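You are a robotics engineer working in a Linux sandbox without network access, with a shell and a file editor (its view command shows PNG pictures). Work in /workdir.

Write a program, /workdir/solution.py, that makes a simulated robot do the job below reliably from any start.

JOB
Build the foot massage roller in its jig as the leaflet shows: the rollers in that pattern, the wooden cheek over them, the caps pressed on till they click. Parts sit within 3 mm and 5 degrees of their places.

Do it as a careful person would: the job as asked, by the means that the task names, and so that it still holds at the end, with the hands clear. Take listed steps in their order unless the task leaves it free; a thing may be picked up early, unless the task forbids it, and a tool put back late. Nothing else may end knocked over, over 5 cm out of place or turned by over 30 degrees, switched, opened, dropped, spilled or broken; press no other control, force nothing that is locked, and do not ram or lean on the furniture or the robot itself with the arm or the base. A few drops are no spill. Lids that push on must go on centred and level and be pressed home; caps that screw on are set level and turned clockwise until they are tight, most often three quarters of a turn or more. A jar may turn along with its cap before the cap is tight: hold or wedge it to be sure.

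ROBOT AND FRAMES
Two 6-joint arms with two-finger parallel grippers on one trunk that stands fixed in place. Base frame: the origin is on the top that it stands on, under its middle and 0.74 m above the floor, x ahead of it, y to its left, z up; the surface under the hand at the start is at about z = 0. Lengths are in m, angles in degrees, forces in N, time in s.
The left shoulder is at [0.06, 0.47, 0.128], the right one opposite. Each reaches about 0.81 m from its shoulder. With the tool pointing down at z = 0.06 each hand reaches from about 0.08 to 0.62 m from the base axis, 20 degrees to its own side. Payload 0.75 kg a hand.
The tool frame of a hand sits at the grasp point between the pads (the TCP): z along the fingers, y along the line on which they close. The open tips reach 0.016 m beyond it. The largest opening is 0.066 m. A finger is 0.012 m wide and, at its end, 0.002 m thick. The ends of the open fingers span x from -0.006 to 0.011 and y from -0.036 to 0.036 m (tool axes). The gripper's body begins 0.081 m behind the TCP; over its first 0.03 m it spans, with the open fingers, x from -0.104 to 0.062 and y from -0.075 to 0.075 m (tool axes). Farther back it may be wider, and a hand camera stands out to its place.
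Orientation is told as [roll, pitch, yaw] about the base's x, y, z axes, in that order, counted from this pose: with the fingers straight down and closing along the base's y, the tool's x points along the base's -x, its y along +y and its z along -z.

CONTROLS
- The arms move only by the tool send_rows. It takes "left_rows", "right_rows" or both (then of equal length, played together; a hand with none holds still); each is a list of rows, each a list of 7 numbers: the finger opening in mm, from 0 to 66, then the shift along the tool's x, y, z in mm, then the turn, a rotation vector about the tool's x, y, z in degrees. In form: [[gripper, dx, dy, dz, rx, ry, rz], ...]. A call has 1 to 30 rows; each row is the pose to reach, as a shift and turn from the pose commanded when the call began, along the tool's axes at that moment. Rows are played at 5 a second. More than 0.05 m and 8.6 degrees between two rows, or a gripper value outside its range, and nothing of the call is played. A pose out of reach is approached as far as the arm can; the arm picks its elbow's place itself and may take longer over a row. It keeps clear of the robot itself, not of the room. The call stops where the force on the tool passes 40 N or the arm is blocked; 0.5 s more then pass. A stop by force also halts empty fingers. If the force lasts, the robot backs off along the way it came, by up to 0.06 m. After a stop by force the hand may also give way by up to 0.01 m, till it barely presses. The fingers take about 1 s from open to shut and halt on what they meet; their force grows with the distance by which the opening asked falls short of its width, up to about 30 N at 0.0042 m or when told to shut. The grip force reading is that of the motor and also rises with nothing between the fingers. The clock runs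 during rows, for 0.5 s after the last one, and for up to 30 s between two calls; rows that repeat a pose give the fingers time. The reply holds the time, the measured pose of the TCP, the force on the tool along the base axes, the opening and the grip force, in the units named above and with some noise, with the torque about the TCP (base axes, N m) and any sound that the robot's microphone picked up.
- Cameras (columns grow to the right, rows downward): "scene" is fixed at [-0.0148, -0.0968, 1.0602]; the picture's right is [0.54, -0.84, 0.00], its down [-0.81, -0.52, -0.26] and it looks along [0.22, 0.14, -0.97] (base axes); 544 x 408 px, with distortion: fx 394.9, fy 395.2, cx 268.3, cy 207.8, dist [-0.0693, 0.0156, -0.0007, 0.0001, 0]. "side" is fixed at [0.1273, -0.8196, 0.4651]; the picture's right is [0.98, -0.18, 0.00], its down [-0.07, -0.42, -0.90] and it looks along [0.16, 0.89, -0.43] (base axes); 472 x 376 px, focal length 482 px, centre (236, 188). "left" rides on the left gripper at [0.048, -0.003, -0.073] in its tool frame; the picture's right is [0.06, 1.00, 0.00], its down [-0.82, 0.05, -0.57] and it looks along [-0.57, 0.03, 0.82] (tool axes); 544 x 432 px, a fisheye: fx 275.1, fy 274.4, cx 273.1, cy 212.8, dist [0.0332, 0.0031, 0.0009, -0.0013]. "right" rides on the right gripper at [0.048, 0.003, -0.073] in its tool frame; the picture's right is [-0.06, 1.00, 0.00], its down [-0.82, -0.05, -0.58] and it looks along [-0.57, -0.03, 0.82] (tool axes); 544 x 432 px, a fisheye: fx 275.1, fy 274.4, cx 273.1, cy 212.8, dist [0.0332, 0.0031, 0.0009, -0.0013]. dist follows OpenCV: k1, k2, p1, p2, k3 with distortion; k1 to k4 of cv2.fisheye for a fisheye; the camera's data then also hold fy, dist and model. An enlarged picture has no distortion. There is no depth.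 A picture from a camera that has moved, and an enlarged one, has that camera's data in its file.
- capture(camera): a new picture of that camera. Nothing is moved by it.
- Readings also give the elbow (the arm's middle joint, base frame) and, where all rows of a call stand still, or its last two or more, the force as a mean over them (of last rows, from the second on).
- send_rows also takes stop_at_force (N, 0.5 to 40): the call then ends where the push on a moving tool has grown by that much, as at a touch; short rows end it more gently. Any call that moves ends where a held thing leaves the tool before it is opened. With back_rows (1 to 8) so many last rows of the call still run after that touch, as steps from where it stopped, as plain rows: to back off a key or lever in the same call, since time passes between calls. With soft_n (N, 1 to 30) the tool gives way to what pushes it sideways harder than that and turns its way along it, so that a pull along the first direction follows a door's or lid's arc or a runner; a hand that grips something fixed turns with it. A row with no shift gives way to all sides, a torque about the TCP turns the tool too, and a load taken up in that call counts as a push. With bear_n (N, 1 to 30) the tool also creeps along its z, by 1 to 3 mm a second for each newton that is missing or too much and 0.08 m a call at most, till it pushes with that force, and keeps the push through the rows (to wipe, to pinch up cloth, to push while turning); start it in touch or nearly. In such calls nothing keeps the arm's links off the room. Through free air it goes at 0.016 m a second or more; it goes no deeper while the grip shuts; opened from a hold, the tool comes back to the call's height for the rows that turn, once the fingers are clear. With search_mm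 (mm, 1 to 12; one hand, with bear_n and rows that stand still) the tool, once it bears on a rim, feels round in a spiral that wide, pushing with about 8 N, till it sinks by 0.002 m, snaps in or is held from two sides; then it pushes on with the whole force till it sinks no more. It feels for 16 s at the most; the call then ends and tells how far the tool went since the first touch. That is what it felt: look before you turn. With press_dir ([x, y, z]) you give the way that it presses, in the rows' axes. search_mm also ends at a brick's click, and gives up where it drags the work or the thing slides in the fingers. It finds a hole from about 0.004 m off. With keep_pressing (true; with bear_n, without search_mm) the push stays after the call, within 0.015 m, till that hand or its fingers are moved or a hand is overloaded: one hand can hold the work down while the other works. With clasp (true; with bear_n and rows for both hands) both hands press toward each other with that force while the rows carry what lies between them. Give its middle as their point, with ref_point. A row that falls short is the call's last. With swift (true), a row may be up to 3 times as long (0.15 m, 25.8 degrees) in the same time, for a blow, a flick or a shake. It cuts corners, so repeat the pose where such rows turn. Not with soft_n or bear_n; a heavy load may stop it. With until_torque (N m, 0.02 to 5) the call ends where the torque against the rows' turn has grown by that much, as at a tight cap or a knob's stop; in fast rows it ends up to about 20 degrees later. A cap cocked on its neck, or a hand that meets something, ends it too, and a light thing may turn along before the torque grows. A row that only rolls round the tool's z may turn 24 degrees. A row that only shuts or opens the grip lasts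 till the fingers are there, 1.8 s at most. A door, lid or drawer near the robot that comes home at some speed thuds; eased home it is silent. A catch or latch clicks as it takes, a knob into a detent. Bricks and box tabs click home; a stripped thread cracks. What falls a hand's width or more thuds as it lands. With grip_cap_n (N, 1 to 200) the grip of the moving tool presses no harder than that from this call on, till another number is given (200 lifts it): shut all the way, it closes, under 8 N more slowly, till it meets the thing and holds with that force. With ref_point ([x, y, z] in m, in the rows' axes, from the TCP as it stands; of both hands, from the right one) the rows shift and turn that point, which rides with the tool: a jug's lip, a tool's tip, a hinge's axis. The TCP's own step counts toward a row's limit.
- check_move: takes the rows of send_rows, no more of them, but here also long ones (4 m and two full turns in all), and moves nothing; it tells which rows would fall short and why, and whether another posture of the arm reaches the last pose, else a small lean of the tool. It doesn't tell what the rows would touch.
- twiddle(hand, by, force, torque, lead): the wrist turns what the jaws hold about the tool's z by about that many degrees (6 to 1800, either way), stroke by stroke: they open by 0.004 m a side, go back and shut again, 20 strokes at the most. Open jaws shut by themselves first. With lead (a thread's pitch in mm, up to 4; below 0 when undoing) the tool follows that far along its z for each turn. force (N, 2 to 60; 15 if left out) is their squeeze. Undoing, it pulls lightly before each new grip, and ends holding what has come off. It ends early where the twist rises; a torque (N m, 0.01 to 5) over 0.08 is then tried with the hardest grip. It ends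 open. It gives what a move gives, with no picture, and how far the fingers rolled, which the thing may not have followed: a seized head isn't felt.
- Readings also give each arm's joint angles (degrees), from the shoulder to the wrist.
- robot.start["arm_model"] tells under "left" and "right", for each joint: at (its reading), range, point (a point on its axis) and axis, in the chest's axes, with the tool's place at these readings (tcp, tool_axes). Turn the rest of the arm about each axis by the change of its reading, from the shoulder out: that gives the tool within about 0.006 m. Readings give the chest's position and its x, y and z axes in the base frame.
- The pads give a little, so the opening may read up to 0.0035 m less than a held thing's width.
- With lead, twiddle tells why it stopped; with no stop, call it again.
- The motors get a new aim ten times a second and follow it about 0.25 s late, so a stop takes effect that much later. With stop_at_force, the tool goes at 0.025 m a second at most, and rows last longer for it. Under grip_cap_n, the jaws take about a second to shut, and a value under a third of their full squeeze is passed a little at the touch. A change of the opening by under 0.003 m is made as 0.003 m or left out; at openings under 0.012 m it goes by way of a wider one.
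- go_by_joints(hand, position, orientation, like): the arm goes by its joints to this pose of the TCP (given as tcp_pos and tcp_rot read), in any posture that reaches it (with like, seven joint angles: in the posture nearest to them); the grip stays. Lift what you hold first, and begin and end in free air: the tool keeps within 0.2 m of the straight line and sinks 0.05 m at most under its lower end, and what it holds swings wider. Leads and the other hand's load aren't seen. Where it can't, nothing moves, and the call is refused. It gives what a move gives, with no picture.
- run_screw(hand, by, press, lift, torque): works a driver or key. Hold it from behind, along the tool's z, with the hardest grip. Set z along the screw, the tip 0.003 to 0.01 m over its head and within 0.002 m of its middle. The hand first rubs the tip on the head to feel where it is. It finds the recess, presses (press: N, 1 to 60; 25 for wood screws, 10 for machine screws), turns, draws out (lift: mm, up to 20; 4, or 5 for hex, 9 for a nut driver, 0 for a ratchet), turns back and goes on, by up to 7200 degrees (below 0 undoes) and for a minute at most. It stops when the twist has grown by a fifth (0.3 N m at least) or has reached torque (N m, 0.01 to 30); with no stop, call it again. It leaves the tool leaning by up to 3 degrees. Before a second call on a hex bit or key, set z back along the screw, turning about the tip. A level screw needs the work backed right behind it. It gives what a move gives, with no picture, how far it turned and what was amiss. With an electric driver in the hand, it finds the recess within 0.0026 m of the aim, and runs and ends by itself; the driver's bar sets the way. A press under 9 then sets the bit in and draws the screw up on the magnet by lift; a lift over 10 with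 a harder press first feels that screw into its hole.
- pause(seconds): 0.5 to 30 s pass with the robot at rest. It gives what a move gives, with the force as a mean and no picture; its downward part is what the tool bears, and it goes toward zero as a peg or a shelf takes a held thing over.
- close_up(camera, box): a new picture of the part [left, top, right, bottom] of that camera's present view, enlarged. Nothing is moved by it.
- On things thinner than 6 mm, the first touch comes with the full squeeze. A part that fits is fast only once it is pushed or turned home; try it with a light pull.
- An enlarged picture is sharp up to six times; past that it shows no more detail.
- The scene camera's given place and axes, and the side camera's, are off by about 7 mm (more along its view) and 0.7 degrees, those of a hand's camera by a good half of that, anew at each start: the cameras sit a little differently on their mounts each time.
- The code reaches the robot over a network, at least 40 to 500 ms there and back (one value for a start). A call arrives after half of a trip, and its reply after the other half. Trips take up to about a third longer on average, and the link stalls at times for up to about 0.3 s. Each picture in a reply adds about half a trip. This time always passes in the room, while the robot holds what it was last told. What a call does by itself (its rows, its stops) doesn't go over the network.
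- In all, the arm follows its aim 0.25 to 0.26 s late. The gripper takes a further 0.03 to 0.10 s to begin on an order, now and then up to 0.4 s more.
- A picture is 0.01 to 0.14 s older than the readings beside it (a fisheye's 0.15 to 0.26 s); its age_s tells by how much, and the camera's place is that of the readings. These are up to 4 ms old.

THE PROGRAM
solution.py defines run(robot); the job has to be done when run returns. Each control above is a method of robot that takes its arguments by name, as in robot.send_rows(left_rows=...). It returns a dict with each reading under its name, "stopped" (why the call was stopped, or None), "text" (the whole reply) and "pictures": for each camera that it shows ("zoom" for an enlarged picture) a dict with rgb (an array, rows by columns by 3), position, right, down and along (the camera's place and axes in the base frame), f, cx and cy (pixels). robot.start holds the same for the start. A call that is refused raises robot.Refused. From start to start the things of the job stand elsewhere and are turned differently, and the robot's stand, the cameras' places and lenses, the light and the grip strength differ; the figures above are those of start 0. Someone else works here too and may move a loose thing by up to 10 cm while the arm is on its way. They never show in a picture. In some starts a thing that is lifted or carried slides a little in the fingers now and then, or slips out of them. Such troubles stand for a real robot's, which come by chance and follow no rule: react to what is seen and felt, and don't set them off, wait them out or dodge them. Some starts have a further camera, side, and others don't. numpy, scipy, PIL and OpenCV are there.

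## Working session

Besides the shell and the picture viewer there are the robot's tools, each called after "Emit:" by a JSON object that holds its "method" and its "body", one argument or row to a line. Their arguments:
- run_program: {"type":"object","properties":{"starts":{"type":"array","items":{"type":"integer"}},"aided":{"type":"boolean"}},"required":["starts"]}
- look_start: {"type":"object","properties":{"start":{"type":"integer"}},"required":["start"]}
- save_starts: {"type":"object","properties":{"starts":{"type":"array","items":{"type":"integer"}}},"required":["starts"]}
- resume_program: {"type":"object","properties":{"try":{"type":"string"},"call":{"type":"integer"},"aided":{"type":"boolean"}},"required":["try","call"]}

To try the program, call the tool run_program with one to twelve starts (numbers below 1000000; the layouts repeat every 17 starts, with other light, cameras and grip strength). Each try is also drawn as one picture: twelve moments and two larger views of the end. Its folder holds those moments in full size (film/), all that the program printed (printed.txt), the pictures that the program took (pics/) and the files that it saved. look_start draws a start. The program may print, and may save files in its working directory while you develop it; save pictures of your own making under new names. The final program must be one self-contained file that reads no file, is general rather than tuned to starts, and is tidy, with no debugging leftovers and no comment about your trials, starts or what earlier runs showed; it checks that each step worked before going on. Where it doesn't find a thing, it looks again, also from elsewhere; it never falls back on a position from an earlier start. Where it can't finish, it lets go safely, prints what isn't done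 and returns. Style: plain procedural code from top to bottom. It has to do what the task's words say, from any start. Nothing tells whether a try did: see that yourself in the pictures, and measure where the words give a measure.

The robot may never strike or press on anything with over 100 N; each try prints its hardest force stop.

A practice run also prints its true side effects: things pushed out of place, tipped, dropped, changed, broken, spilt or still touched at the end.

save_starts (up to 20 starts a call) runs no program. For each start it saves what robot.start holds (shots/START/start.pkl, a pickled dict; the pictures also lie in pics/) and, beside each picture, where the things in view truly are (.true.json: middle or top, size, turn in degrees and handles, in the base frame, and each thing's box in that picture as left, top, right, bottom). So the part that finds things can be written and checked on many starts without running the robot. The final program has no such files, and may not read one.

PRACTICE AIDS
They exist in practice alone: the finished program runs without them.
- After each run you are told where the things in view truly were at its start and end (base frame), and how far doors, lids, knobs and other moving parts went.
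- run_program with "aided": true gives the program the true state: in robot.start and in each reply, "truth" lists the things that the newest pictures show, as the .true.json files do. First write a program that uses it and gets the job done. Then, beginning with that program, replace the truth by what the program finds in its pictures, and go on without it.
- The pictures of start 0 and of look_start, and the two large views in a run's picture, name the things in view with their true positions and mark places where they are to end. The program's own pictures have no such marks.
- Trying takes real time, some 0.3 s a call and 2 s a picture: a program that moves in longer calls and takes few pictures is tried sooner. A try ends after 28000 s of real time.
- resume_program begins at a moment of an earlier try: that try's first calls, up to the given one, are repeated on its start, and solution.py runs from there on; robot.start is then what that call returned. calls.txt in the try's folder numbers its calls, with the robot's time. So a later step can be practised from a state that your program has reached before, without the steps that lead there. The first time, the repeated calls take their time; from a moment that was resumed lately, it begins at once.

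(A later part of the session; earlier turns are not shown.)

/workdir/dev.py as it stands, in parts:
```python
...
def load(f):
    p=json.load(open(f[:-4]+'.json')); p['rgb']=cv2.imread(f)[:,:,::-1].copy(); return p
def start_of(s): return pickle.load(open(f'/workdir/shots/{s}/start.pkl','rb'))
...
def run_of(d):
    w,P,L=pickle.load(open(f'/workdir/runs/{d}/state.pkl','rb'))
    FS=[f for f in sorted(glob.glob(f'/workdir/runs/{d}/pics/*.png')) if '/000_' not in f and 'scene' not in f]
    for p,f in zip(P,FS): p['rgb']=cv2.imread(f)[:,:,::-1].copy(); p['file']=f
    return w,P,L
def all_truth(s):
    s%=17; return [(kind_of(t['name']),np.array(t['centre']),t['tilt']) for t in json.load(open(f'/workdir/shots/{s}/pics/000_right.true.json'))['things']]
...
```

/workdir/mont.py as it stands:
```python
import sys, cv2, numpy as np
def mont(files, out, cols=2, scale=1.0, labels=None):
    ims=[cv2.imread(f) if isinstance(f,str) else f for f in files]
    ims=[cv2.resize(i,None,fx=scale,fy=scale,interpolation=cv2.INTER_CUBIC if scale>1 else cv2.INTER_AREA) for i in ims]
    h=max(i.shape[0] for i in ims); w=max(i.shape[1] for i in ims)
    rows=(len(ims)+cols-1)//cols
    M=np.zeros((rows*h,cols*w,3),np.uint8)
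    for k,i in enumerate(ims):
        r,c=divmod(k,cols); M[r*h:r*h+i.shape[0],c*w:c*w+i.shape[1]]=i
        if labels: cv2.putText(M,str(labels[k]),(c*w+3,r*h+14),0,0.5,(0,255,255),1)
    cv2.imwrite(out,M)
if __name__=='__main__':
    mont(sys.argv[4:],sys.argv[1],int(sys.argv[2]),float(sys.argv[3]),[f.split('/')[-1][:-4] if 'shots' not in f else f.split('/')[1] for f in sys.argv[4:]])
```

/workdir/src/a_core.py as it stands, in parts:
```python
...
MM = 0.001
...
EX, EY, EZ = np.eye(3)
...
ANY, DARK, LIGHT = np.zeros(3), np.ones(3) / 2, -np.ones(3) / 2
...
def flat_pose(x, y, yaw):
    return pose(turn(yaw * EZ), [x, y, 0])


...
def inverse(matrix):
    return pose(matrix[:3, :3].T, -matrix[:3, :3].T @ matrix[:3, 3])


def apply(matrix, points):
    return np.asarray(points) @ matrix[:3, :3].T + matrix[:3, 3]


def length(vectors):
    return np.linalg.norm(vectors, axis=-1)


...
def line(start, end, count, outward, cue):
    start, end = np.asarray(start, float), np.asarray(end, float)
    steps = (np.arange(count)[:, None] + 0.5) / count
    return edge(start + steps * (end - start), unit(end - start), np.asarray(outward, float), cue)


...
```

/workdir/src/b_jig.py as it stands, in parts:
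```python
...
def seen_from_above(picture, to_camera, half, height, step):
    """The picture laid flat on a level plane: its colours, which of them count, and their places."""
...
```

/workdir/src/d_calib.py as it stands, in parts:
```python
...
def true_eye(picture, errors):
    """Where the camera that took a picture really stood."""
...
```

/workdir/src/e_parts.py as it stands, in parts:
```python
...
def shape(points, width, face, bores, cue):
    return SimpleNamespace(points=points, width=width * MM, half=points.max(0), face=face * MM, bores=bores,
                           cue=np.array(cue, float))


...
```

```bash
cd /workdir; cat src/i_plan.py src/j_hand.py
```

```text
# ---------------------------------------------------------------- planning a grasp

GRIP_POINT = np.array([3, 0, 11]) * MM
GRASP_LEANS = np.array([-135, -65, -55, -45, -30, -15, 0, 10, 20, 30, 40, 45, 55, 65, 135]) * DEG
ALL_ROUND = np.arange(0, 360, 15) * DEG
OPEN_TO_TAKE, OPEN_TO_LEAVE, HOVER = 16 * MM, 10 * MM, 45 * MM
DETOUR = 100


def strain(joints):
    """How awkward a posture is: stretched, rolled at the forearm, straight or far turned at the wrist."""
    elbow, roll, wrist, twist = joints[2:] / DEG
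    return max(0, 55 - elbow) / 10 + (roll / 30) ** 2 + max(0, 35 - wrist) / 10 + (twist / 110) ** 2


def room(tool, gap, blocks):
    """The space round the hand beyond what it needs: little at the fingertips, more at the body."""
    points = hand_points(gap)
    tips = points[:, 2] > -5 * MM
    return min(clearance(apply(tool, points[tips]), blocks) - 1 * MM,
               clearance(apply(tool, points[~tips]), blocks) - 7 * MM)


def ground_lack(world, tool, gap):
    """How far the hand has to rise to clear the ground."""
    margins = np.interp(hand_points(gap)[:, 2], [-40 * MM, 0], [8 * MM, 2.5 * MM])
    points = apply(tool, hand_points(gap))
    return (ground(world, points) + margins - points[:, 2]).max()


def way_up(rotation):
    """The steepest direction in which the fingers slide along what lies between them."""
    return unit(EZ - rotation[:, 1] * rotation[2, 1])


def grasp_pose(world, part, rotation, depth):
    """The tool, so turned, as low round a part as the ground allows, and how much higher than wished that is.

    The ground is taken to lie by depth under where it is thought to be.
    """
    up = way_up(rotation)
    tool = pose(rotation, part.pose[:3, 3] - 3 * MM * up - rotation @ GRIP_POINT)
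    lack = max(0, ground_lack(world, tool, SHAPES[part.kind].width + OPEN_TO_TAKE) - depth) / up[2]
    return shift(lack * up) @ tool, lack


def part_frames(part):
    """The ways to count a part's axes: y level where it is round, and either end as the top where both will do."""
    frame = part.pose[:3, :3]
    if part.kind != "cheek":
        level = unit(np.cross(EZ, frame[:, 2]) + 1e-6 * np.cross(frame[:, 2], EX))
        frame = np.stack([np.cross(level, frame[:, 2]), level, frame[:, 2]], 1)
    return [frame] if part.kind == "cap" else [frame, frame @ turn(np.pi * EY)]


def on_rod(world, slot, yaw, height):
    """The pose of a part on its rod's axis, with its middle at a height."""
    return world.jig @ pose(turn(yaw * EZ), rod_foot(slot.rod) + height * EZ)


def plan_fitting(world, arm, slot, held, yaws=None):
    """The best way to put a held part on its rod: (cost, the part's yaw, the height at which to let go)."""
    form, blocks, best = SHAPES[slot.kind], obstacles(world), (DETOUR, None, None)
    above = ROD_TOP + form.half[2] + 22 * MM
    for yaw in yaws or ((0, np.pi) if slot.kind == "cheek" else ALL_ROUND):
        joints, reached = reach(arm, on_rod(world, slot, yaw, above) @ inverse(held))
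        if not reached or strain(joints) > best[0]:
            continue
        lowest = above
        for height in np.arange(slot.height, above, 6 * MM)[::-1]:
            if room(on_rod(world, slot, yaw, height) @ inverse(held), form.width + OPEN_TO_LEAVE, blocks) < 0:
                break
            lowest = height
        cost = strain(joints) + ((lowest - slot.height) / (40 * MM)) ** 2
        threaded = lowest <= max(slot.height, ROD_TOP - 20 * MM)
        if threaded and cost < best[0] and reach(arm, on_rod(world, slot, yaw, lowest) @ inverse(held))[1]:
            best = (cost, yaw, lowest)
    return best


def fitting_cost(world, arm, slot, lean):
    """What a grasp with this lean to the part's axis costs at the rod, or by way of setting the part down."""
    if (arm.side, lean) not in slot.costs:
        rotation = tool_turn(90 * DEG, lean).T
        held = pose(rotation, GRIP_POINT + rotation[:, 2] * (SHAPES[slot.kind].half[2] - 10 * MM))
        cost = plan_fitting(world, arm, slot, held)[0] if abs(lean) < 60 * DEG else DETOUR
        left_tilted = abs(lean - np.clip(lean, -30 * DEG, 45 * DEG)) / DEG
        slot.costs[arm.side, lean] = cost if cost < DETOUR else DETOUR + left_tilted / 2
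    return slot.costs[arm.side, lean]


def alike(a, b, distance, angle):
    return length(a[:3, 3] - b[:3, 3]) < distance and np.sum(a[:3, :3] * b[:3, :3]) > 1 + 2 * np.cos(angle)


def plan_grasp(world, part, slot, present=None):
    """The best grasp of a part, or None. One that is like the tool's present pose is preferred."""
    blocks, gap, options = obstacles(world, part), SHAPES[part.kind].width + OPEN_TO_TAKE, []
    depth = np.clip(sunk(world, part.kind, part.pose), -1.5 * MM, 1.5 * MM)
    for frame in part_frames(part):
        for lean in GRASP_LEANS:
            for yaw in (90 * DEG, -90 * DEG) if part.kind == "cheek" else ALL_ROUND:
                rotation = frame @ tool_turn(yaw, lean)
                if -rotation[2, 2] < np.cos(52 * DEG) or abs(rotation[2, 1]) > 0.3:
                    continue
                tool, lack = grasp_pose(world, part, rotation, depth)
                if lack < 7.5 * MM:
                    cost = 4 * abs(rotation[2, 1]) + (lean / (40 * DEG)) ** 2 + lack / (5 * MM)
                    cost += 5 * sum(alike(tool, failed, 30 * MM, 25 * DEG) for failed in world.failed_grasps)
                    cost += 2 * (present is not None and not alike(tool, present, 80 * MM, 10 * DEG))
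                    options += [(cost + fitting_cost(world, arm, slot, lean), arm, frame, tool) for arm in world.arms
                                if length(tool[:3, 3] - arm.points[1]) < 0.72]
    best = None
    for cost, arm, frame, tool in sorted(options, key=lambda option: option[0]):
        if best and cost > best.cost:
            break
        hover = shift(HOVER * way_up(tool[:3, :3])) @ tool
        free = min(room(tool, gap, blocks), room((tool + hover) / 2, gap, blocks), room(hover, gap, blocks))
        if free > 1 * MM:
            joints, reached = reach(arm, tool)
            cost += strain(joints) / 2 + max(0, 12 * MM - free) / (3 * MM)
            cost += max(0, 0.16 - length(apply(tool, BODY_BOXES[2, 0] * [1, 0, 1]) - arm.points[1])) / (8 * MM)
            if reached and (not best or cost < best.cost) and reach(arm, hover)[1]:
                best = SimpleNamespace(cost=cost, arm=arm, tool=tool, hover=hover,
                                       held=inverse(tool) @ pose(frame, part.pose[:3, 3]))
    return best


def plan_set_down(world, arm):
    """A tool pose that sets the held part down, as upright as can be, on a free spot of the mat near the jig."""
    held, blocks = arm.holds, obstacles(world)
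    form, axis = SHAPES[held.kind], held.pose[:3, 2]
    lean = np.clip(np.arctan2(-axis[0], -axis[2]), -30 * DEG, 45 * DEG)
    gap = min(form.width + OPEN_TO_TAKE, 66 * MM)
    spots = [np.array([x, y, 0]) * MM for x in range(-110, 111, 20) for y in range(-300, 301, 25)]
    spots.sort(key=lambda spot: length(spot - [-0.1, 0.04 * arm.sign, 0]))
    for margin in np.array([35, 20, 8]) * MM:
        for spot in apply(world.jig, spots):
            if clearance(spot[None] + 20 * MM * EZ, blocks) < min(form.width / 2 + margin, 49 * MM):
                continue
            options = []
            for yaw in ALL_ROUND:
                rotation = tool_turn(yaw, lean)
                tool = pose(rotation, spot - rotation @ held.pose[:3, 3])
                tool[2, 3] += MAT_TOP + 1 * MM - apply(tool @ held.pose, form.points)[:, 2].min()
                tool[2, 3] += max(0, ground_lack(world, tool, gap) - 1.5 * MM)
                if room(tool, gap, blocks) > 3 * MM and clearance(apply(tool @ held.pose, form.points), blocks) > margin / 2:
                    joints, reached = reach(arm, tool)
                    if reached and reach(arm, shift(HOVER * EZ) @ tool)[1]:
                        options.append((strain(joints), tool))
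            if options:
                return min(options, key=lambda option: option[0])[1]
    return None

# ---------------------------------------------------------------- handling a part

def open_hand(arm, gap):
    arm.holds, arm.gap = None, gap
    play(arm, [arm.aim])


def still_holds(arm):
    return -5 * MM < arm.reply[arm.side + "_finger_gap"] - SHAPES[arm.holds.kind].width < 3 * MM


def height_over(arm, tool):
    return true_tool(arm, arm.joints)[2, 3] - tool[2, 3]


def rise(arm, height):
    """Moves the tool up by so much, or as far as the arm reaches."""
    tool = true_tool(arm, arm.joints)
    for share in (1, 0.7, 0.4):
        goal = shift(share * height * way_up(tool[:3, :3])) @ tool
        if reach(arm, goal)[1]:
            break
    glide(arm, goal, 16 * MM)


def look_at(arm, kind, spot):
    return look(arm) if kind == "cheek" else look(arm, spot, SHAPES[kind].width / 2 + 18 * MM)


def approach(world, part, slot):
    """Brings an open hand over a part and measures the part from there. Returns the grasp, or None."""
    grasp, hover = plan_grasp(world, part, slot), part.pose
    for _ in range(4):
        if grasp is None:
            break
        arm, hover = grasp.arm, grasp.hover
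        note("grasp", arm.side, part.pose[:3, 3] / MM, "axis", part.pose[:3, 2], "cost", grasp.cost, "held", grasp.held[:3, 2], reach(arm, grasp.tool)[0] / DEG)  # DEV
        take_turn(world, arm)
        arm.gap = SHAPES[part.kind].width + OPEN_TO_TAKE
        if not travel(world, arm, hover):
            break
        picture = look(arm)
        survey(world, picture)
        if part.kind != "cheek":
            picture = look_at(arm, part.kind, part.pose[:3, 3])
            hide_fixtures(world, picture)
        tag(loose=(part.kind, part.pose))  # DEV
        merit, found = examine(world, picture, part.kind, part.pose)
        note("near", merit, found[:3, 3] / MM, found[:3, 2])  # DEV
        if merit < 0.62:
            break
        part.pose = found
        grasp = plan_grasp(world, part, slot, hover)
        if grasp and grasp.arm is arm and alike(grasp.hover, hover, 15 * MM, 10 * DEG):
            return grasp
    note("no grasp" if grasp is None else "gave up")  # DEV
    world.failed_grasps.append(pose(hover[:3, :3], part.pose[:3, 3]))
    return None


def pick_up(world, part, grasp):
    """Grips a part and lifts it. Returns whether it is in the hand."""
    arm, form = grasp.arm, SHAPES[part.kind]
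    down = glide(arm, (grasp.tool + grasp.hover) / 2) and glide(arm, grasp.tool, 8 * MM)
    if down and height_over(arm, grasp.tool) < 10 * MM:
        settle(arm, grasp.tool, 1.5 * MM, 1.5 * MM, 5)
        held = inverse(true_tool(arm, arm.joints)) @ grasp.tool @ grasp.held
        held[:3, :3], held[1, 3] = swing(held[:3, 2], held[:3, 2] * [1, 0, 1]) @ held[:3, :3], 0
        arm.holds, arm.gap = SimpleNamespace(kind=part.kind, pose=held), form.width
        play(arm, [arm.aim])
        note("gripped", arm.reply[arm.side + "_finger_gap"] / MM, arm.reply[arm.side + "_gripper_force"], held[:3, 3] / MM)  # DEV
        if not still_holds(arm):
            open_hand(arm, form.width + OPEN_TO_TAKE)
    rise(arm, HOVER)
    if arm.holds and still_holds(arm):
        return True
    note("pick failed")  # DEV
    world.failed_grasps.append(grasp.tool)
    open_hand(arm, form.width + OPEN_TO_TAKE)
    return False


def measure_held(arm):
    """The pose of the held part in the tool's frame as the camera sees it, or None where it doesn't."""
    held = arm.holds
    picture = look_at(arm, held.kind, apply(true_tool(arm, arm.joints), held.pose[:3, 3]))
    tag(held=(held.kind, held.pose))  # DEV
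    if held.kind == "cap":
        hide_fingers(picture, arm)
    tool_seen, best = inverse(picture["eye"]) @ true_tool(arm, arm.joints), (0.55, None)
    spread = np.array([3 * MM, 2 * MM, 3 * MM, 1.5 * DEG, 5 * DEG, 0.5 * DEG])
    for slide, tilt in ((0, 0), (5, 0), (-5, 0), (0, 14), (0, -14), (10, 0), (6, 14), (6, -14), (0, 30), (0, -30)):
        frame = tool_seen @ shift(held.pose[:3, 3] - slide * MM * held.pose[:3, 2])
        guess = pose(turn(tilt * DEG * EY) @ held.pose[:3, :3], np.zeros(3))
        seen, share = fit_part(picture, held.kind, frame, guess, spread, 4 * MM)
        best = max(best, (share - 0.05 * bool(slide or tilt), inverse(tool_seen) @ seen), key=lambda fit: fit[0])
        if best[0] > 0.8:
            break
    change = np.full(6, np.nan) if best[1] is None else pose_error(best[1], held.pose)  # DEV
    note("in hand", best[0], change[:3] / MM, change[3:] / DEG, arm.reply[arm.side + "_finger_gap"] / MM)  # DEV
    return best[1]


def thread(world, arm, slot):
    """Puts the held part on its rod: a cap pressed home, others as low as the hand may go. Returns whether it is."""
    held, touch = arm.holds, ROD_TOP + SHAPES[slot.kind].half[2]
    entry = (8 if slot.kind == "cap" else 14) * MM

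    def tool_at(height):
        return on_rod(world, slot, yaw, height) @ inverse(held.pose)

    for _ in range(4):
        cost, yaw, lowest = plan_fitting(world, arm, slot, held.pose)
        if yaw is None or not still_holds(arm):
            return False
        note("fitting", cost, "drop", (lowest - slot.height) / MM, reach(arm, tool_at(touch))[0] / DEG)  # DEV
        if not travel(world, arm, tool_at(touch + 22 * MM)):
            continue
        seen = measure_held(arm)
        held.pose = held.pose if seen is None else seen
        lowest = plan_fitting(world, arm, slot, held.pose, [yaw])[2]
        if lowest is None or not still_holds(arm):
            continue
        glide(arm, tool_at(touch + 6 * MM), 8 * MM)
        settle(arm, tool_at(touch + 6 * MM), (0.7 if slot.kind == "cap" else 0.9) * MM, 3 * MM)
        if not still_holds(arm):
            return False
        glide(arm, tool_at(touch - entry), 4 * MM)
        if height_over(arm, tool_at(touch - entry)) > 0.3 * entry:
            settle(arm, tool_at(touch - entry), 4 * MM, 0.3 * entry, 1)
        seen = measure_held(arm)
        if not still_holds(arm):
            return False
        offset = (true_tool(arm, arm.joints) @ (held.pose if seen is None else seen) - on_rod(world, slot, 0, touch))[:3, 3]
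        note("entered", offset / MM, np.array(arm.reply[arm.side + "_wrist_force"]))  # DEV
        entered = length(offset[:2]) < 3.5 * MM and offset[2] < -0.5 * entry
        if slot.kind == "cap":
            if (entered or arm.heard_click) and press_home(arm, tool_at(slot.height)):
                return True
        elif entered:
            glide(arm, tool_at(lowest + 2 * MM))
            return True
        rise(arm, entry + 22 * MM)
    return False


def press_home(arm, tool):
    """Presses down at a pose, ever harder, till the cap has clicked. Returns whether it has."""
    joints = reach(arm, tool)[0]
    downward = -np.tanh(chain(arm, joints)[1][2] / 0.05)
    for push in range(6, 50, 7):
        clicked_before = arm.heard_click
        played = play(arm, [motor_aim(arm, joints, downward, push)] * 3)
        note("press", push, arm.heard_click, pose_error(true_tool(arm, arm.joints), tool)[:3] / MM, np.array(arm.reply[arm.side + "_wrist_force"]))  # DEV
        if clicked_before or not played or length(arm.reply[arm.side + "_wrist_force"]) > 31:
            break
    play(arm, [motor_aim(arm, joints, 0)] * 2)
    return arm.heard_click


def press_with_fingertips(world, arm, slot):
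    """Presses a cap that sits loose on its rod with the shut fingers. Returns whether it clicked."""
    for lean in np.array([0, 15, 30, 45]) * DEG:
        rotation = tool_turn(0, lean).T
        under_tips = pose(rotation, GRIP_POINT - rotation[:, 2] * (SHAPES["cap"].half[2] + 6 * MM))
        yaw = plan_fitting(world, arm, slot, under_tips)[1]
        if yaw is not None:
            tool = on_rod(world, slot, yaw, slot.height) @ inverse(under_tips)
            take_turn(world, arm)
            arm.gap = 0
            travel(world, arm, shift(25 * MM * EZ) @ tool)
            settle(arm, shift(8 * MM * EZ) @ tool, 1.5 * MM, 3 * MM)
            clicked = press_home(arm, tool)
            rise(arm, 35 * MM)
            return clicked
    return False


def set_down(world, arm):
    """Puts the held part back on the mat. Returns where it should be now."""
    tool, held = plan_set_down(world, arm), arm.holds
    note("set down", tool[:3, 3] / MM if tool is not None else None)  # DEV
    if tool is not None and travel(world, arm, shift(HOVER * EZ) @ tool):
        glide(arm, tool, 8 * MM)
        settle(arm, tool, 5 * MM, 1.5 * MM, 3)
    spot = apply(true_tool(arm, arm.joints), held.pose[:3, 3])
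    open_hand(arm, SHAPES[held.kind].width + OPEN_TO_TAKE)
    rise(arm, HOVER)
    return spot


def seen_in_place(world, arm, slot, yaws):
    """Whether a picture from the side, at any of these yaws, shows the part at its place on the rod."""
    place = on_rod(world, slot, 0, slot.height)
    spread = np.repeat([1.5 * MM, 0.3 * DEG], 3)
    for yaw in yaws:
        if go_to_view(world, arm, place[:3, 3], 0.24, -arm.sign * yaw * DEG, 30 * DEG):
            picture = look_at(arm, slot.kind, place[:3, 3])
            tag(slot=(slot.kind, place))  # DEV
            seen, share = fit_part(picture, slot.kind, inverse(picture["eye"]) @ place, np.eye(4), spread, 3 * MM)
            note("in place", share, (picture["eye"] @ seen - place)[:3, 3] / MM)  # DEV
            if share > 0.45 and length((picture["eye"] @ seen - place)[:3, 3]) < 3.5 * MM:
                return True
    return False
```

```bash
cd /workdir; cat src/k_job.py src/z_dev.py; cat dev.py
```

```text
# ---------------------------------------------------------------- the job

def list_slots():
    """Every part's kind, rod and height, in the order of the leaflet."""
    roller = 2 * SHAPES["wood"].half[2]
    slots = [(kind, rod, STACK_FOOT + (level + 0.5) * roller)
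             for level, layer in enumerate(LAYERS) for rod, kind in enumerate(layer)]
    slots += [("cheek", 1, STACK_FOOT + len(LAYERS) * roller + SHAPES["cheek"].half[2])]
    slots += [("cap", rod, CAP_SEAT) for rod in range(3)]
    return [SimpleNamespace(kind=kind, rod=rod, height=height, costs={}) for kind, rod, height in slots]


def choose_part(world, slots):
    """The loose part for the first of these slots: the parts of a kind share out the rods from right to left."""
    kind = slots[0].kind
    rods = sorted(slot.rod for slot in slots if slot.kind == kind)
    parts = sorted((part for part in world.parts if part.kind == kind), key=lambda part: -part.merit)[:len(rods)]
    parts.sort(key=lambda part: part.pose[1, 3])
    shares = np.linspace(0, len(parts) - 1, len(rods))
    wanted = np.mean([share for share, rod in zip(shares, rods) if rod == slots[0].rod])

    def trouble(index):
        failures = sum(length((failed - parts[index].pose)[:2, 3]) < 30 * MM for failed in world.failed_grasps)
        return abs(index - wanted) + 0.8 * failures

    return parts[min(range(len(parts)), key=trouble)] if parts else None


def deliver(world, arm, slot):
    """Takes the held part to its slot. Returns None once it is seen there, else the spot at which to look for it."""
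    arm.heard_click = False
    threaded = thread(world, arm, slot)
    if not threaded and still_holds(arm):
        return set_down(world, arm)
    spot = true_tool(arm, arm.joints)[:3, 3]
    note("let go" if threaded else "LOST", spot / MM)  # DEV
    open_hand(arm, SHAPES[slot.kind].width + OPEN_TO_LEAVE)
    if length(spot[:2] - on_rod(world, slot, 0, 0)[:2, 3]) > 40 * MM:
        return spot
    rise(arm, max(ROD_TOP + 40 * MM - spot[2], 10 * MM))
    if not seen_in_place(world, arm, slot, (40, 10, 70) if threaded else (40,)):
        return spot
    if slot.kind == "cap" and not arm.heard_click and not press_with_fingertips(world, arm, slot):
        return spot
    return None


def fill_slot(world, slots):
    """Gets a part into the first of these slots. Returns whether it is there."""
    slot = slots[0]
    for _ in range(10):
        sweep(world, SWEEP, [slot.kind])
        sweep(world, WIDE_SWEEP, [slot.kind])
        part = choose_part(world, slots)
        if part is None:
            return False
        note("SLOT", slot.kind, slot.rod, slot.height / MM)  # DEV
        grasp = approach(world, part, slot)
        picked = grasp is not None and pick_up(world, part, grasp)
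        world.parts = without(world.parts, part)
        spot = deliver(world, grasp.arm, slot) if picked else part.pose[:3, 3]
        if spot is None:
            world.built.append(SimpleNamespace(kind=slot.kind, pose=on_rod(world, slot, 0, slot.height)))
            return True
        look_round(world, spot, [later.kind for later in slots if later.kind == slot.kind])
    return False


def run(robot):
    world = SimpleNamespace(robot=robot, arms=[make_arm(robot, side) for side in ("left", "right")],
                            jig=flat_pose(0.28, 0, 0), parts=[], built=[], failed_grasps=[])
    _STATE["world"] = world  # DEV
    world.leaflet = leaflet_pose(world.jig, LEAFLET_PLACE)
    slots = list_slots()
    if any(calibrate(world) for _ in range(3)):
        sweep(world, SWEEP, [slot.kind for slot in slots])
        while slots and fill_slot(world, slots):
            slots.pop(0)
    for arm in world.arms:
        park(world, arm)
    missing = ", ".join(f"{slot.kind} on the {('right', 'middle', 'left')[slot.rod]} rod" for slot in slots)
    print(f"Not done: {missing}." if slots else "The foot massage roller is built.")

import pickle as _pickle, time as _time, traceback as _tb
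_LOG, _PICS, _STATE = [], [], {}
def note(*a):
    t = _STATE.get("t", 0)
    s = "%6.1f " % t + " ".join(np.array2string(x, precision=2, suppress_small=True, max_line_width=200) if isinstance(x, np.ndarray) else ("%.2f" % x if isinstance(x, float) else str(x)) for x in a)
    if _STATE: open("log.txt", "a").write(s + "\n")
    else: print(s)
def keep(picture):
    picture["call"] = len(_LOG); picture["t"] = _STATE.get("t"); picture["gap"] = picture["arm"].gap
    _PICS.append({k: v for k, v in picture.items() if k != "rgb"}); note("pic", len(_LOG))
def tag(**k): _PICS[-1].update(k)
class _Robot:
    def __init__(s, robot): s.r = robot; s.start = robot.start; s.Refused = robot.Refused
    def __getattr__(s, n):
        def f(**k):
            r = getattr(s.r, n)(**k); _LOG.append((n, k, {a: b for a, b in r.items() if a != "pictures"}))
            _STATE["t"] = r.get("t", _STATE.get("t", 0))
            if r.get("heard"): note("SOUND", r["heard"])
            return r
        return f
def _dev_run(job, robot):
    _STATE["t"] = 0; t0 = _time.time()
    try: job(_Robot(robot))
    except Exception: print(_tb.format_exc()[-1200:])
    print("sim %.0f s, real %.0f s, cpu %.0f s, calls %d, pics %d, mem %d" % (_STATE["t"], _time.time() - t0, _time.process_time(), len(_LOG), len(_PICS), __import__('resource').getrusage(0).ru_maxrss / 1e3))
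    w = _STATE.get("world")
    if w:
        w.robot = None
        for a in w.arms: a.robot = None; a.reply = None
    _pickle.dump((w, [{k: v for k, v in p.items() if k not in ("rgb", "blurred", "hidden")} for p in _PICS], _LOG), open("state.pkl", "wb"))
import json,glob,pickle,sys,time
exec(''.join(open(f).read() for f in sorted(glob.glob('/workdir/src/*.py'))))
from mont import mont
np.set_printoptions(suppress=True,linewidth=200,precision=3)
def load(f):
    p=json.load(open(f[:-4]+'.json')); p['rgb']=cv2.imread(f)[:,:,::-1].copy(); return p
def start_of(s): return pickle.load(open(f'/workdir/shots/{s}/start.pkl','rb'))
def truth_of(s): return json.load(open(f'/workdir/shots/{s}/pics/000_scene.true.json'))['things']
def overlay(pic,items,scale=1,im=None):
    if im is None: im=cv2.resize(pic['rgb'][:,:,::-1],None,fx=scale,fy=scale,interpolation=cv2.INTER_CUBIC)
    for T,o in items:
        for u in project(pic,apply(T,o[:,:3])): cv2.circle(im,tuple(int(v) for v in np.clip(((u+.5)*scale-.5)*16,-1e6,1e6)),12,(0,0,255),-1,cv2.LINE_AA,4)
    return im
def kind_of(n): return [k for k,w in(('wood','ridged'),('teal','teal'),('orange','orange'),('cheek','cheek'),('cap','cap')) if w in n][0]
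def run_of(d):
    w,P,L=pickle.load(open(f'/workdir/runs/{d}/state.pkl','rb'))
    FS=[f for f in sorted(glob.glob(f'/workdir/runs/{d}/pics/*.png')) if '/000_' not in f and 'scene' not in f]
    for p,f in zip(P,FS): p['rgb']=cv2.imread(f)[:,:,::-1].copy(); p['file']=f
    return w,P,L
def all_truth(s):
    s%=17; return [(kind_of(t['name']),np.array(t['centre']),t['tilt']) for t in json.load(open(f'/workdir/shots/{s}/pics/000_right.true.json'))['things']]
def marks(p,kind,T,scale,reach=2.5):
    o=part_outline(kind,T); px,n=outline_pixels(p,T,o); off,f=find_edges(p,px,n,o[:,9:],reach); ok=in_picture(p,px)
    im=cv2.resize(p['rgb'][:,:,::-1],None,fx=scale,fy=scale,interpolation=cv2.INTER_CUBIC)
    for u,a,b,c in zip(px,off,f,ok):
        if c: cv2.circle(im,tuple(int(v) for v in ((u+.5)*scale-.5)*16),24,(0,255,0) if b and abs(a)<.5*reach else (0,0,255),-1,cv2.LINE_AA,4)
    return im
```

```bash
cd /workdir; cat t32.py; python3 -c "
import json
t=json.load(open('shots/13/pics/000_right.true.json'))
print(t.keys())
for x in t['things']: print({k:v for k,v in x.items() if k!='box'})
" | cut -c1-250; ls runs; df -h . | tail -1; grep -l -E "LOST|thud" runs/010*/log.txt; grep -h -E "LOST|SOUND" runs/010*/log.txt | awk '{print $2,$3}' | sort | uniq -c
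```

```text
from dev import *
S=pickle.load(open('scene.pkl','rb')); ims=[]
for s in (13,4,14,1,7,12):
    eye,jig=S[s][:2]; p=start_of(s)['pictures']['scene']
    J=jig if np.shape(jig)==(4,4) else flat_pose(jig[0],jig[1],0)
    c,v,pl=seen_from_above(p,inverse(eye)@J,(.2,.5),8*MM,.0016)
    im=np.ascontiguousarray(c.astype(np.uint8)[:,:,::-1])
    a=((np.array([.2,.5])-MAT_HALF)/.0016).astype(int); b=((np.array([.2,.5])+MAT_HALF)/.0016).astype(int)
    cv2.rectangle(im,tuple(int(x) for x in a),tuple(int(x) for x in b),(0,0,255),1); ims.append(im)
cv2.imwrite('v/a.png',np.hstack(ims))
dict_keys(['time_s', 'things'])
{'name': 'ridged wooden roller', 'centre': [0.392, 0.198, 0.021], 'size': [0.034, 0.034, 0.026], 'yaw': 162.0, 'tilt': 0, 'foot_top_z': [0.008, 0.034]}
{'name': 'orange barrel roller', 'centre': [0.369, -0.223, 0.021], 'size': [0.034, 0.034, 0.026], 'yaw': 81.0, 'tilt': 0, 'foot_top_z': [0.008, 0.034]}
{'name': 'ridged wooden roller', 'centre': [0.212, -0.063, 0.021], 'size': [0.034, 0.034, 0.026], 'yaw': -176.0, 'tilt': 0, 'foot_top_z': [0.008, 0.034]}
{'name': 'teal fluted roller', 'centre': [0.339, 0.243, 0.021], 'size': [0.034, 0.034, 0.026], 'yaw': -1.0, 'tilt': 0, 'foot_top_z': [0.008, 0.034]}
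{'name': 'ridged wooden roller', 'centre': [0.283, -0.35, 0.021], 'size': [0.034, 0.034, 0.026], 'yaw': -58.0, 'tilt': 0, 'foot_top_z': [0.008, 0.034]}
{'name': 'teal fluted roller', 'centre': [0.193, 0.034, 0.021], 'size': [0.034, 0.034, 0.026], 'yaw': 178.0, 'tilt': 0, 'foot_top_z': [0.008, 0.034]}
{'name': 'teal fluted roller', 'centre': [0.197, -0.218, 0.021], 'size': [0.034, 0.034, 0.026], 'yaw': 40.0, 'tilt': 0, 'foot_top_z': [0.008, 0.034]}
{'name': 'ridged wooden roller', 'centre': [0.432, 0.311, 0.021], 'size': [0.034, 0.034, 0.026], 'yaw': 129.0, 'tilt': 0, 'foot_top_z': [0.008, 0.034]}
{'name': 'teal fluted roller', 'centre': [0.557, -0.306, 0.013], 'size': [0.034, 0.034, 0.026], 'yaw': -163.0, 'tilt': 0, 'foot_top_z': [0.0, 0.026]}
{'name': 'ridged wooden roller', 'centre': [0.375, -0.007, 0.021], 'size': [0.034, 0.034, 0.026], 'yaw': 93.0, 'tilt': 0, 'foot_top_z': [0.008, 0.034]}
{'name': 'orange barrel roller', 'centre': [0.208, 0.161, 0.021], 'size': [0.034, 0.034, 0.026], 'yaw': 135.0, 'tilt': 0, 'foot_top_z': [0.008, 0.034]}
{'name': 'ridged wooden roller', 'centre': [0.505, -0.233, 0.013], 'size': [0.034, 0.034, 0.026], 'yaw': 73.0, 'tilt': 0, 'foot_top_z': [0.0, 0.026]}
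{'name': 'dark wooden cheek', 'centre': [0.032, 0.249, 0.007], 'size': [0.176, 0.05, 0.014], 'yaw': -132.0, 'tilt': 0, 'foot_top_z': [0.0, 0.014]}
{'name': 'black end cap', 'centre': [0.253, -0.138, 0.016], 'size': [0.02, 0.02, 0.016], 'yaw': -145.0, 'tilt': 0, 'foot_top_z': [0.008, 0.024]}
{'name': 'black end cap', 'centre': [0.345, -0.348, 0.016], 'size': [0.02, 0.02, 0.016], 'yaw': -73.0, 'tilt': 0, 'foot_top_z': [0.008, 0.024]}
{'name': 'black end cap', 'centre': [0.162, -0.272, 0.01], 'size': [0.02, 0.02, 0.016], 'yaw': 92.0, 'tilt': 86, 'foot_top_z': [-0.004, 0.023]}
002_start0
003_start0
004_start0
004_start3
005_start0
006_start0
007_start2
007_start4
008_start1
008_start11
008_start12
008_start13
008_start14
008_start5
009_start0
009_start3
009_start4
010_start102
010_start103
010_start104
010_start106
010_start107
010_start109
010_start113
010_start114
010_start115
010_start116
/dev/vda        252G  2.3G   79G   3% /
runs/010_start106/log.txt
     24 SOUND snap
      1 SOUND thud
```

```bash
cd /workdir; cat > t33.py <<'E'
from dev import *
S=pickle.load(open('scene.pkl','rb'))
def mat_outline(v):
    rows=[]
    rows.append(line([v[0],-.35,.008],[v[0],.35,.008],60,-EX,ANY)); rows.append(line([v[1],-.4,.008],[v[1],.4,.008],60,EX,ANY))
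    return np.vstack(rows)
for s in range(17):
    eye,jig=S[s][:2]; J=jig if np.shape(jig)==(4,4) else flat_pose(jig[0],jig[1],0)
    p=start_of(s)['pictures']['scene']
    c,v,pl=seen_from_above(p,inverse(eye)@J,(.2,.5),8*MM,.001)
    g=np.log(c+12)
    def prof(a,axis):
        d=length(np.diff(cv2.GaussianBlur(a.astype(np.float32),(0,0),1),axis=axis)); return np.median(d,axis=1-axis)
    px=prof(g[100:900],1); py=prof(g[:,90:330],0)
    x=np.arange(len(px))-199.5; y=np.arange(len(py))-499.5
    f=lambda c,pr,a,b: c[(c>a)&(c<b)][np.argmax(pr[(c>a)&(c<b)])]
    print(s,J[:2,3]/MM,f(x,px,-160,-105),f(x,px,115,160),f(y,py,-470,-400),f(y,py,400,470), [(k,np.round((c-J[:3,3])/MM).astype(int).tolist(),t) for k,c,t in all_truth(s) if t>3])
E
python3 t33.py; grep -n -B12 -A6 -E "thud" runs/010_start106/log.txt | cut -c1-200
```

```text
0 [303.74   30.548] -125.5 144.5 -431.5 432.5 []
1 [253.312 -21.664] -125.5 145.5 -433.5 432.5 [('wood', [-136, -151, 28], 26)]
2 [301.751 -70.369] -126.5 145.5 -433.5 431.5 [('orange', [167, -334, 28], 71)]
3 [302.745  29.303] -125.5 146.5 -432.5 433.5 []
4 [253.296  79.341] -125.5 145.5 -433.5 433.5 [('cheek', [147, 300, 26], 5), ('cap', [155, -296, 21], 87)]
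5 [254.107 -20.146] -126.5 145.5 -434.5 433.5 [('teal', [-140, 192, 29], 20)]
6 [302.597  28.573] -125.5 144.5 -433.5 433.5 []
7 [301.252  30.905] -126.5 144.5 -433.5 432.5 []
8 [299.364  29.599] -125.5 144.5 -430.5 430.5 []
9 [303.65  -72.429] -125.5 145.5 -433.5 433.5 [('cheek', [152, 291, 26], 5)]
10 [302.903  30.43 ] -125.5 146.5 -433.5 432.5 []
11 [304.028  28.928] -125.5 144.5 -433.5 432.5 [('orange', [-148, 333, 27], 71)]
12 [301.774  79.229] -124.5 143.5 -433.5 432.5 [('wood', [-137, 52, 29], 22)]
13 [303.615  30.005] -125.5 145.5 -432.5 433.5 [('cap', [-142, -302, 19], 86)]
14 [303.069 -70.143] -125.5 145.5 -432.5 431.5 [('wood', [-138, -260, 27], 22), ('cap', [160, -294, 19], 86)]
15 [303.216  29.725] -125.5 145.5 -431.5 431.5 []
16 [303.065  30.894] -125.5 145.5 -433.5 432.5 []
154- 491.6 fitting 0.28 drop 6.00 [ 58.23  -4.   106.33  14.65  50.61 -21.48]
155- 493.6 STOP None w 2 (row 2: joint 5 at its end (1 is at the shoulder); short by 0.006 m and 0.0 degrees)
156-r [  42.34   32.74   51.77   15.07  125.65 -159.6 ]
157- 493.6 fitting 0.28 drop 6.00 [ 58.23  -4.   106.33  14.65  50.61 -21.48]
158- 495.2 STOP None w 2 (row 2: joint 5 at its end (1 is at the shoulder); short by 0.005 m and 0.0 degrees)
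159-r [  42.33   32.74   51.7    15.12  125.68 -159.59]
160- 495.2 fitting 0.28 drop 6.00 [ 58.23  -4.   106.33  14.65  50.61 -21.48]
161- 496.8 STOP None w 2 (row 2: joint 5 at its end (1 is at the shoulder); short by 0.005 m and 0.0 degrees)
162-r [  42.36   32.7    51.69   15.08  125.52 -159.59]
163- 496.8 set down [145.63 129.16  31.07]
164- 498.9 STOP None w 2 (row 2: joint 5 at its end (1 is at the shoulder); short by 0.005 m and 0.0 degrees)
165-r [  42.39   32.61   51.61   15.21  125.79 -159.51]
166: 500.2 SOUND thud
167- 501.4 STOP None w 2 (row 2: joint 5 at its end (1 is at the shoulder); short by 0.011 m and 1.0 degrees)
168-r [  42.38   32.6    51.58   15.92  125.78 -158.68]
169- 511.8 pic 271
170- 511.8 SLOT wood 1 107.00
171- 511.8 grasp left [334.78 157.85  20.83] axis [0. 0. 1.] cost 2.09 held [-0.5  -0.   -0.87] [  37.23   33.32   84.66   25.31   86.   -142.09]
172- 522.7 pic 275
```

```bash
cd /workdir; cat > t33.py <<'E'
from dev import *
S=pickle.load(open('scene.pkl','rb')); print(np.round(S[13][1],4))
for d in ('010_start115','010_start106','010_start116','010_start103'):
    w,P,L=run_of(d); res=[]
    for p in P[:40]:
        if not p.get('model'): continue
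        eye=true_eye(p,p['arm'].errors)
        c,v,pl=seen_from_above(p,inverse(eye)@w.jig,(.2,.5),8*MM,.001)
        e=apply(inverse(w.jig),eye[:3,3]); v&=length((pl-e)[...,:2])<1.0*e[2]
        g=cv2.GaussianBlur(np.log(c+12).astype(np.float32),(0,0),1); g[~v]=np.nan
        dx=length(np.diff(g,axis=1))[80:920]; dy=length(np.diff(g,axis=0))[:,90:330]
        x=np.arange(dx.shape[1])-199.5; y=np.arange(len(dy))-499.5
        def f(c,a,lo,hi):
            m=(c>lo)&(c<hi); a=a[:,m]; ok=np.isfinite(a).all(1)
            if ok.sum()<120: return np.nan
            pr=np.median(a[ok],0); return c[m][pr.argmax()] if pr.max()>0.03 else np.nan
        res.append([f(x,dx,-140,-110),f(x,dx,130,160),f(y,dy.T,-450,-415),f(y,dy.T,415,450),e[0]/MM])
    res=np.array(res); print(d,w.jig[:3,3]); 
    for k in range(4): print('  ',[(r[k],int(r[4])) for r in res.tolist() if np.isfinite(r[k])][:12])
for s in range(17): print(s,[(k,c.tolist(),t) for k,c,t in all_truth(s) if t>3])
E
python3 t33.py
```

```text
[[ 1.     0.001  0.     0.304]
 [-0.001  1.     0.004  0.03 ]
 [-0.    -0.004  1.    -0.009]
 [ 0.     0.     0.     1.   ]]
010_start115 [0.302 0.031 0.   ]
   [(-126.5, -11), (-125.5, 29), (-125.5, 0), (-124.5, -26), (-125.5, -115), (-125.5, -162), (-127.5, -9), (-125.5, 27), (-125.5, 2), (-125.5, -57), (-125.5, -109), (-125.5, -156)]
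   [(143.5, -11), (145.5, 29), (145.5, 0), (145.5, -26), (144.5, -64), (142.5, -9), (145.5, 27), (144.5, 2), (144.5, -21), (144.5, -57), (140.5, -162), (141.5, -11)]
   [(-430.5, -162), (-429.5, -11), (-432.5, 37)]
   [(432.5, 53)]
010_start106 [0.256 0.082 0.   ]
   [(-125.5, -15), (-124.5, 19), (-125.5, -7), (-125.5, -31), (-125.5, -118), (-125.5, -161), (-124.5, -20), (-124.5, 8), (-125.5, -15), (-125.5, -36), (-125.5, -123), (-125.5, -165)]
   [(144.5, -15), (145.5, 19), (144.5, -7), (144.5, -31), (143.5, -61), (147.5, -118), (144.5, -20), (144.5, 8), (144.5, -15), (144.5, -36), (143.5, -61), (142.5, -110)]
   [(-430.5, -250), (-431.5, -110), (-430.5, 40)]
   []
010_start116 [ 0.301 -0.068  0.   ]
   [(-125.5, -20), (-125.5, 19), (-125.5, -7), (-124.5, -34), (-125.5, -120), (-125.5, -169), (-126.5, -19), (-125.5, 15), (-125.5, -8), (-124.5, -32), (-125.5, -64), (-125.5, -118)]
   [(142.5, -20), (145.5, 19), (144.5, -7), (144.5, -34), (144.5, -71), (143.5, -19), (145.5, 15), (145.5, -8), (146.5, -32), (145.5, -64)]
   [(-429.5, -64)]
   [(431.5, -226)]
010_start103 [ 0.25  -0.023  0.   ]
   [(-126.5, -19), (-124.5, 23), (-125.5, -5), (-124.5, -31), (-126.5, -59), (-125.5, -118), (-124.5, -165), (-125.5, -8), (-125.5, 27), (-125.5, 2), (-124.5, -20), (-125.5, -106)]
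   [(143.5, -19), (145.5, 23), (144.5, -5), (144.5, -31), (144.5, -59), (145.5, -118), (143.5, -8), (144.5, 27), (144.5, 2), (145.5, -20), (144.5, -49), (145.5, -106)]
   [(-430.5, -103), (-430.5, 47), (-430.5, 66), (-429.5, -47)]
   []
0 []
1 [('wood', [0.117, -0.173, 0.019], 26)]
2 [('orange', [0.469, -0.404, 0.016], 71)]
3 []
4 [('cheek', [0.4, 0.379, 0.015], 5), ('cap', [0.408, -0.217, 0.01], 87)]
5 [('teal', [0.114, 0.172, 0.018], 20)]
6 []
7 []
8 []
9 [('cheek', [0.456, 0.219, 0.014], 5)]
10 []
11 [('orange', [0.156, 0.362, 0.016], 71)]
12 [('wood', [0.165, 0.131, 0.018], 22)]
13 [('cap', [0.162, -0.272, 0.01], 86)]
14 [('wood', [0.165, -0.33, 0.018], 22), ('cap', [0.463, -0.364, 0.01], 86)]
15 []
16 []
```

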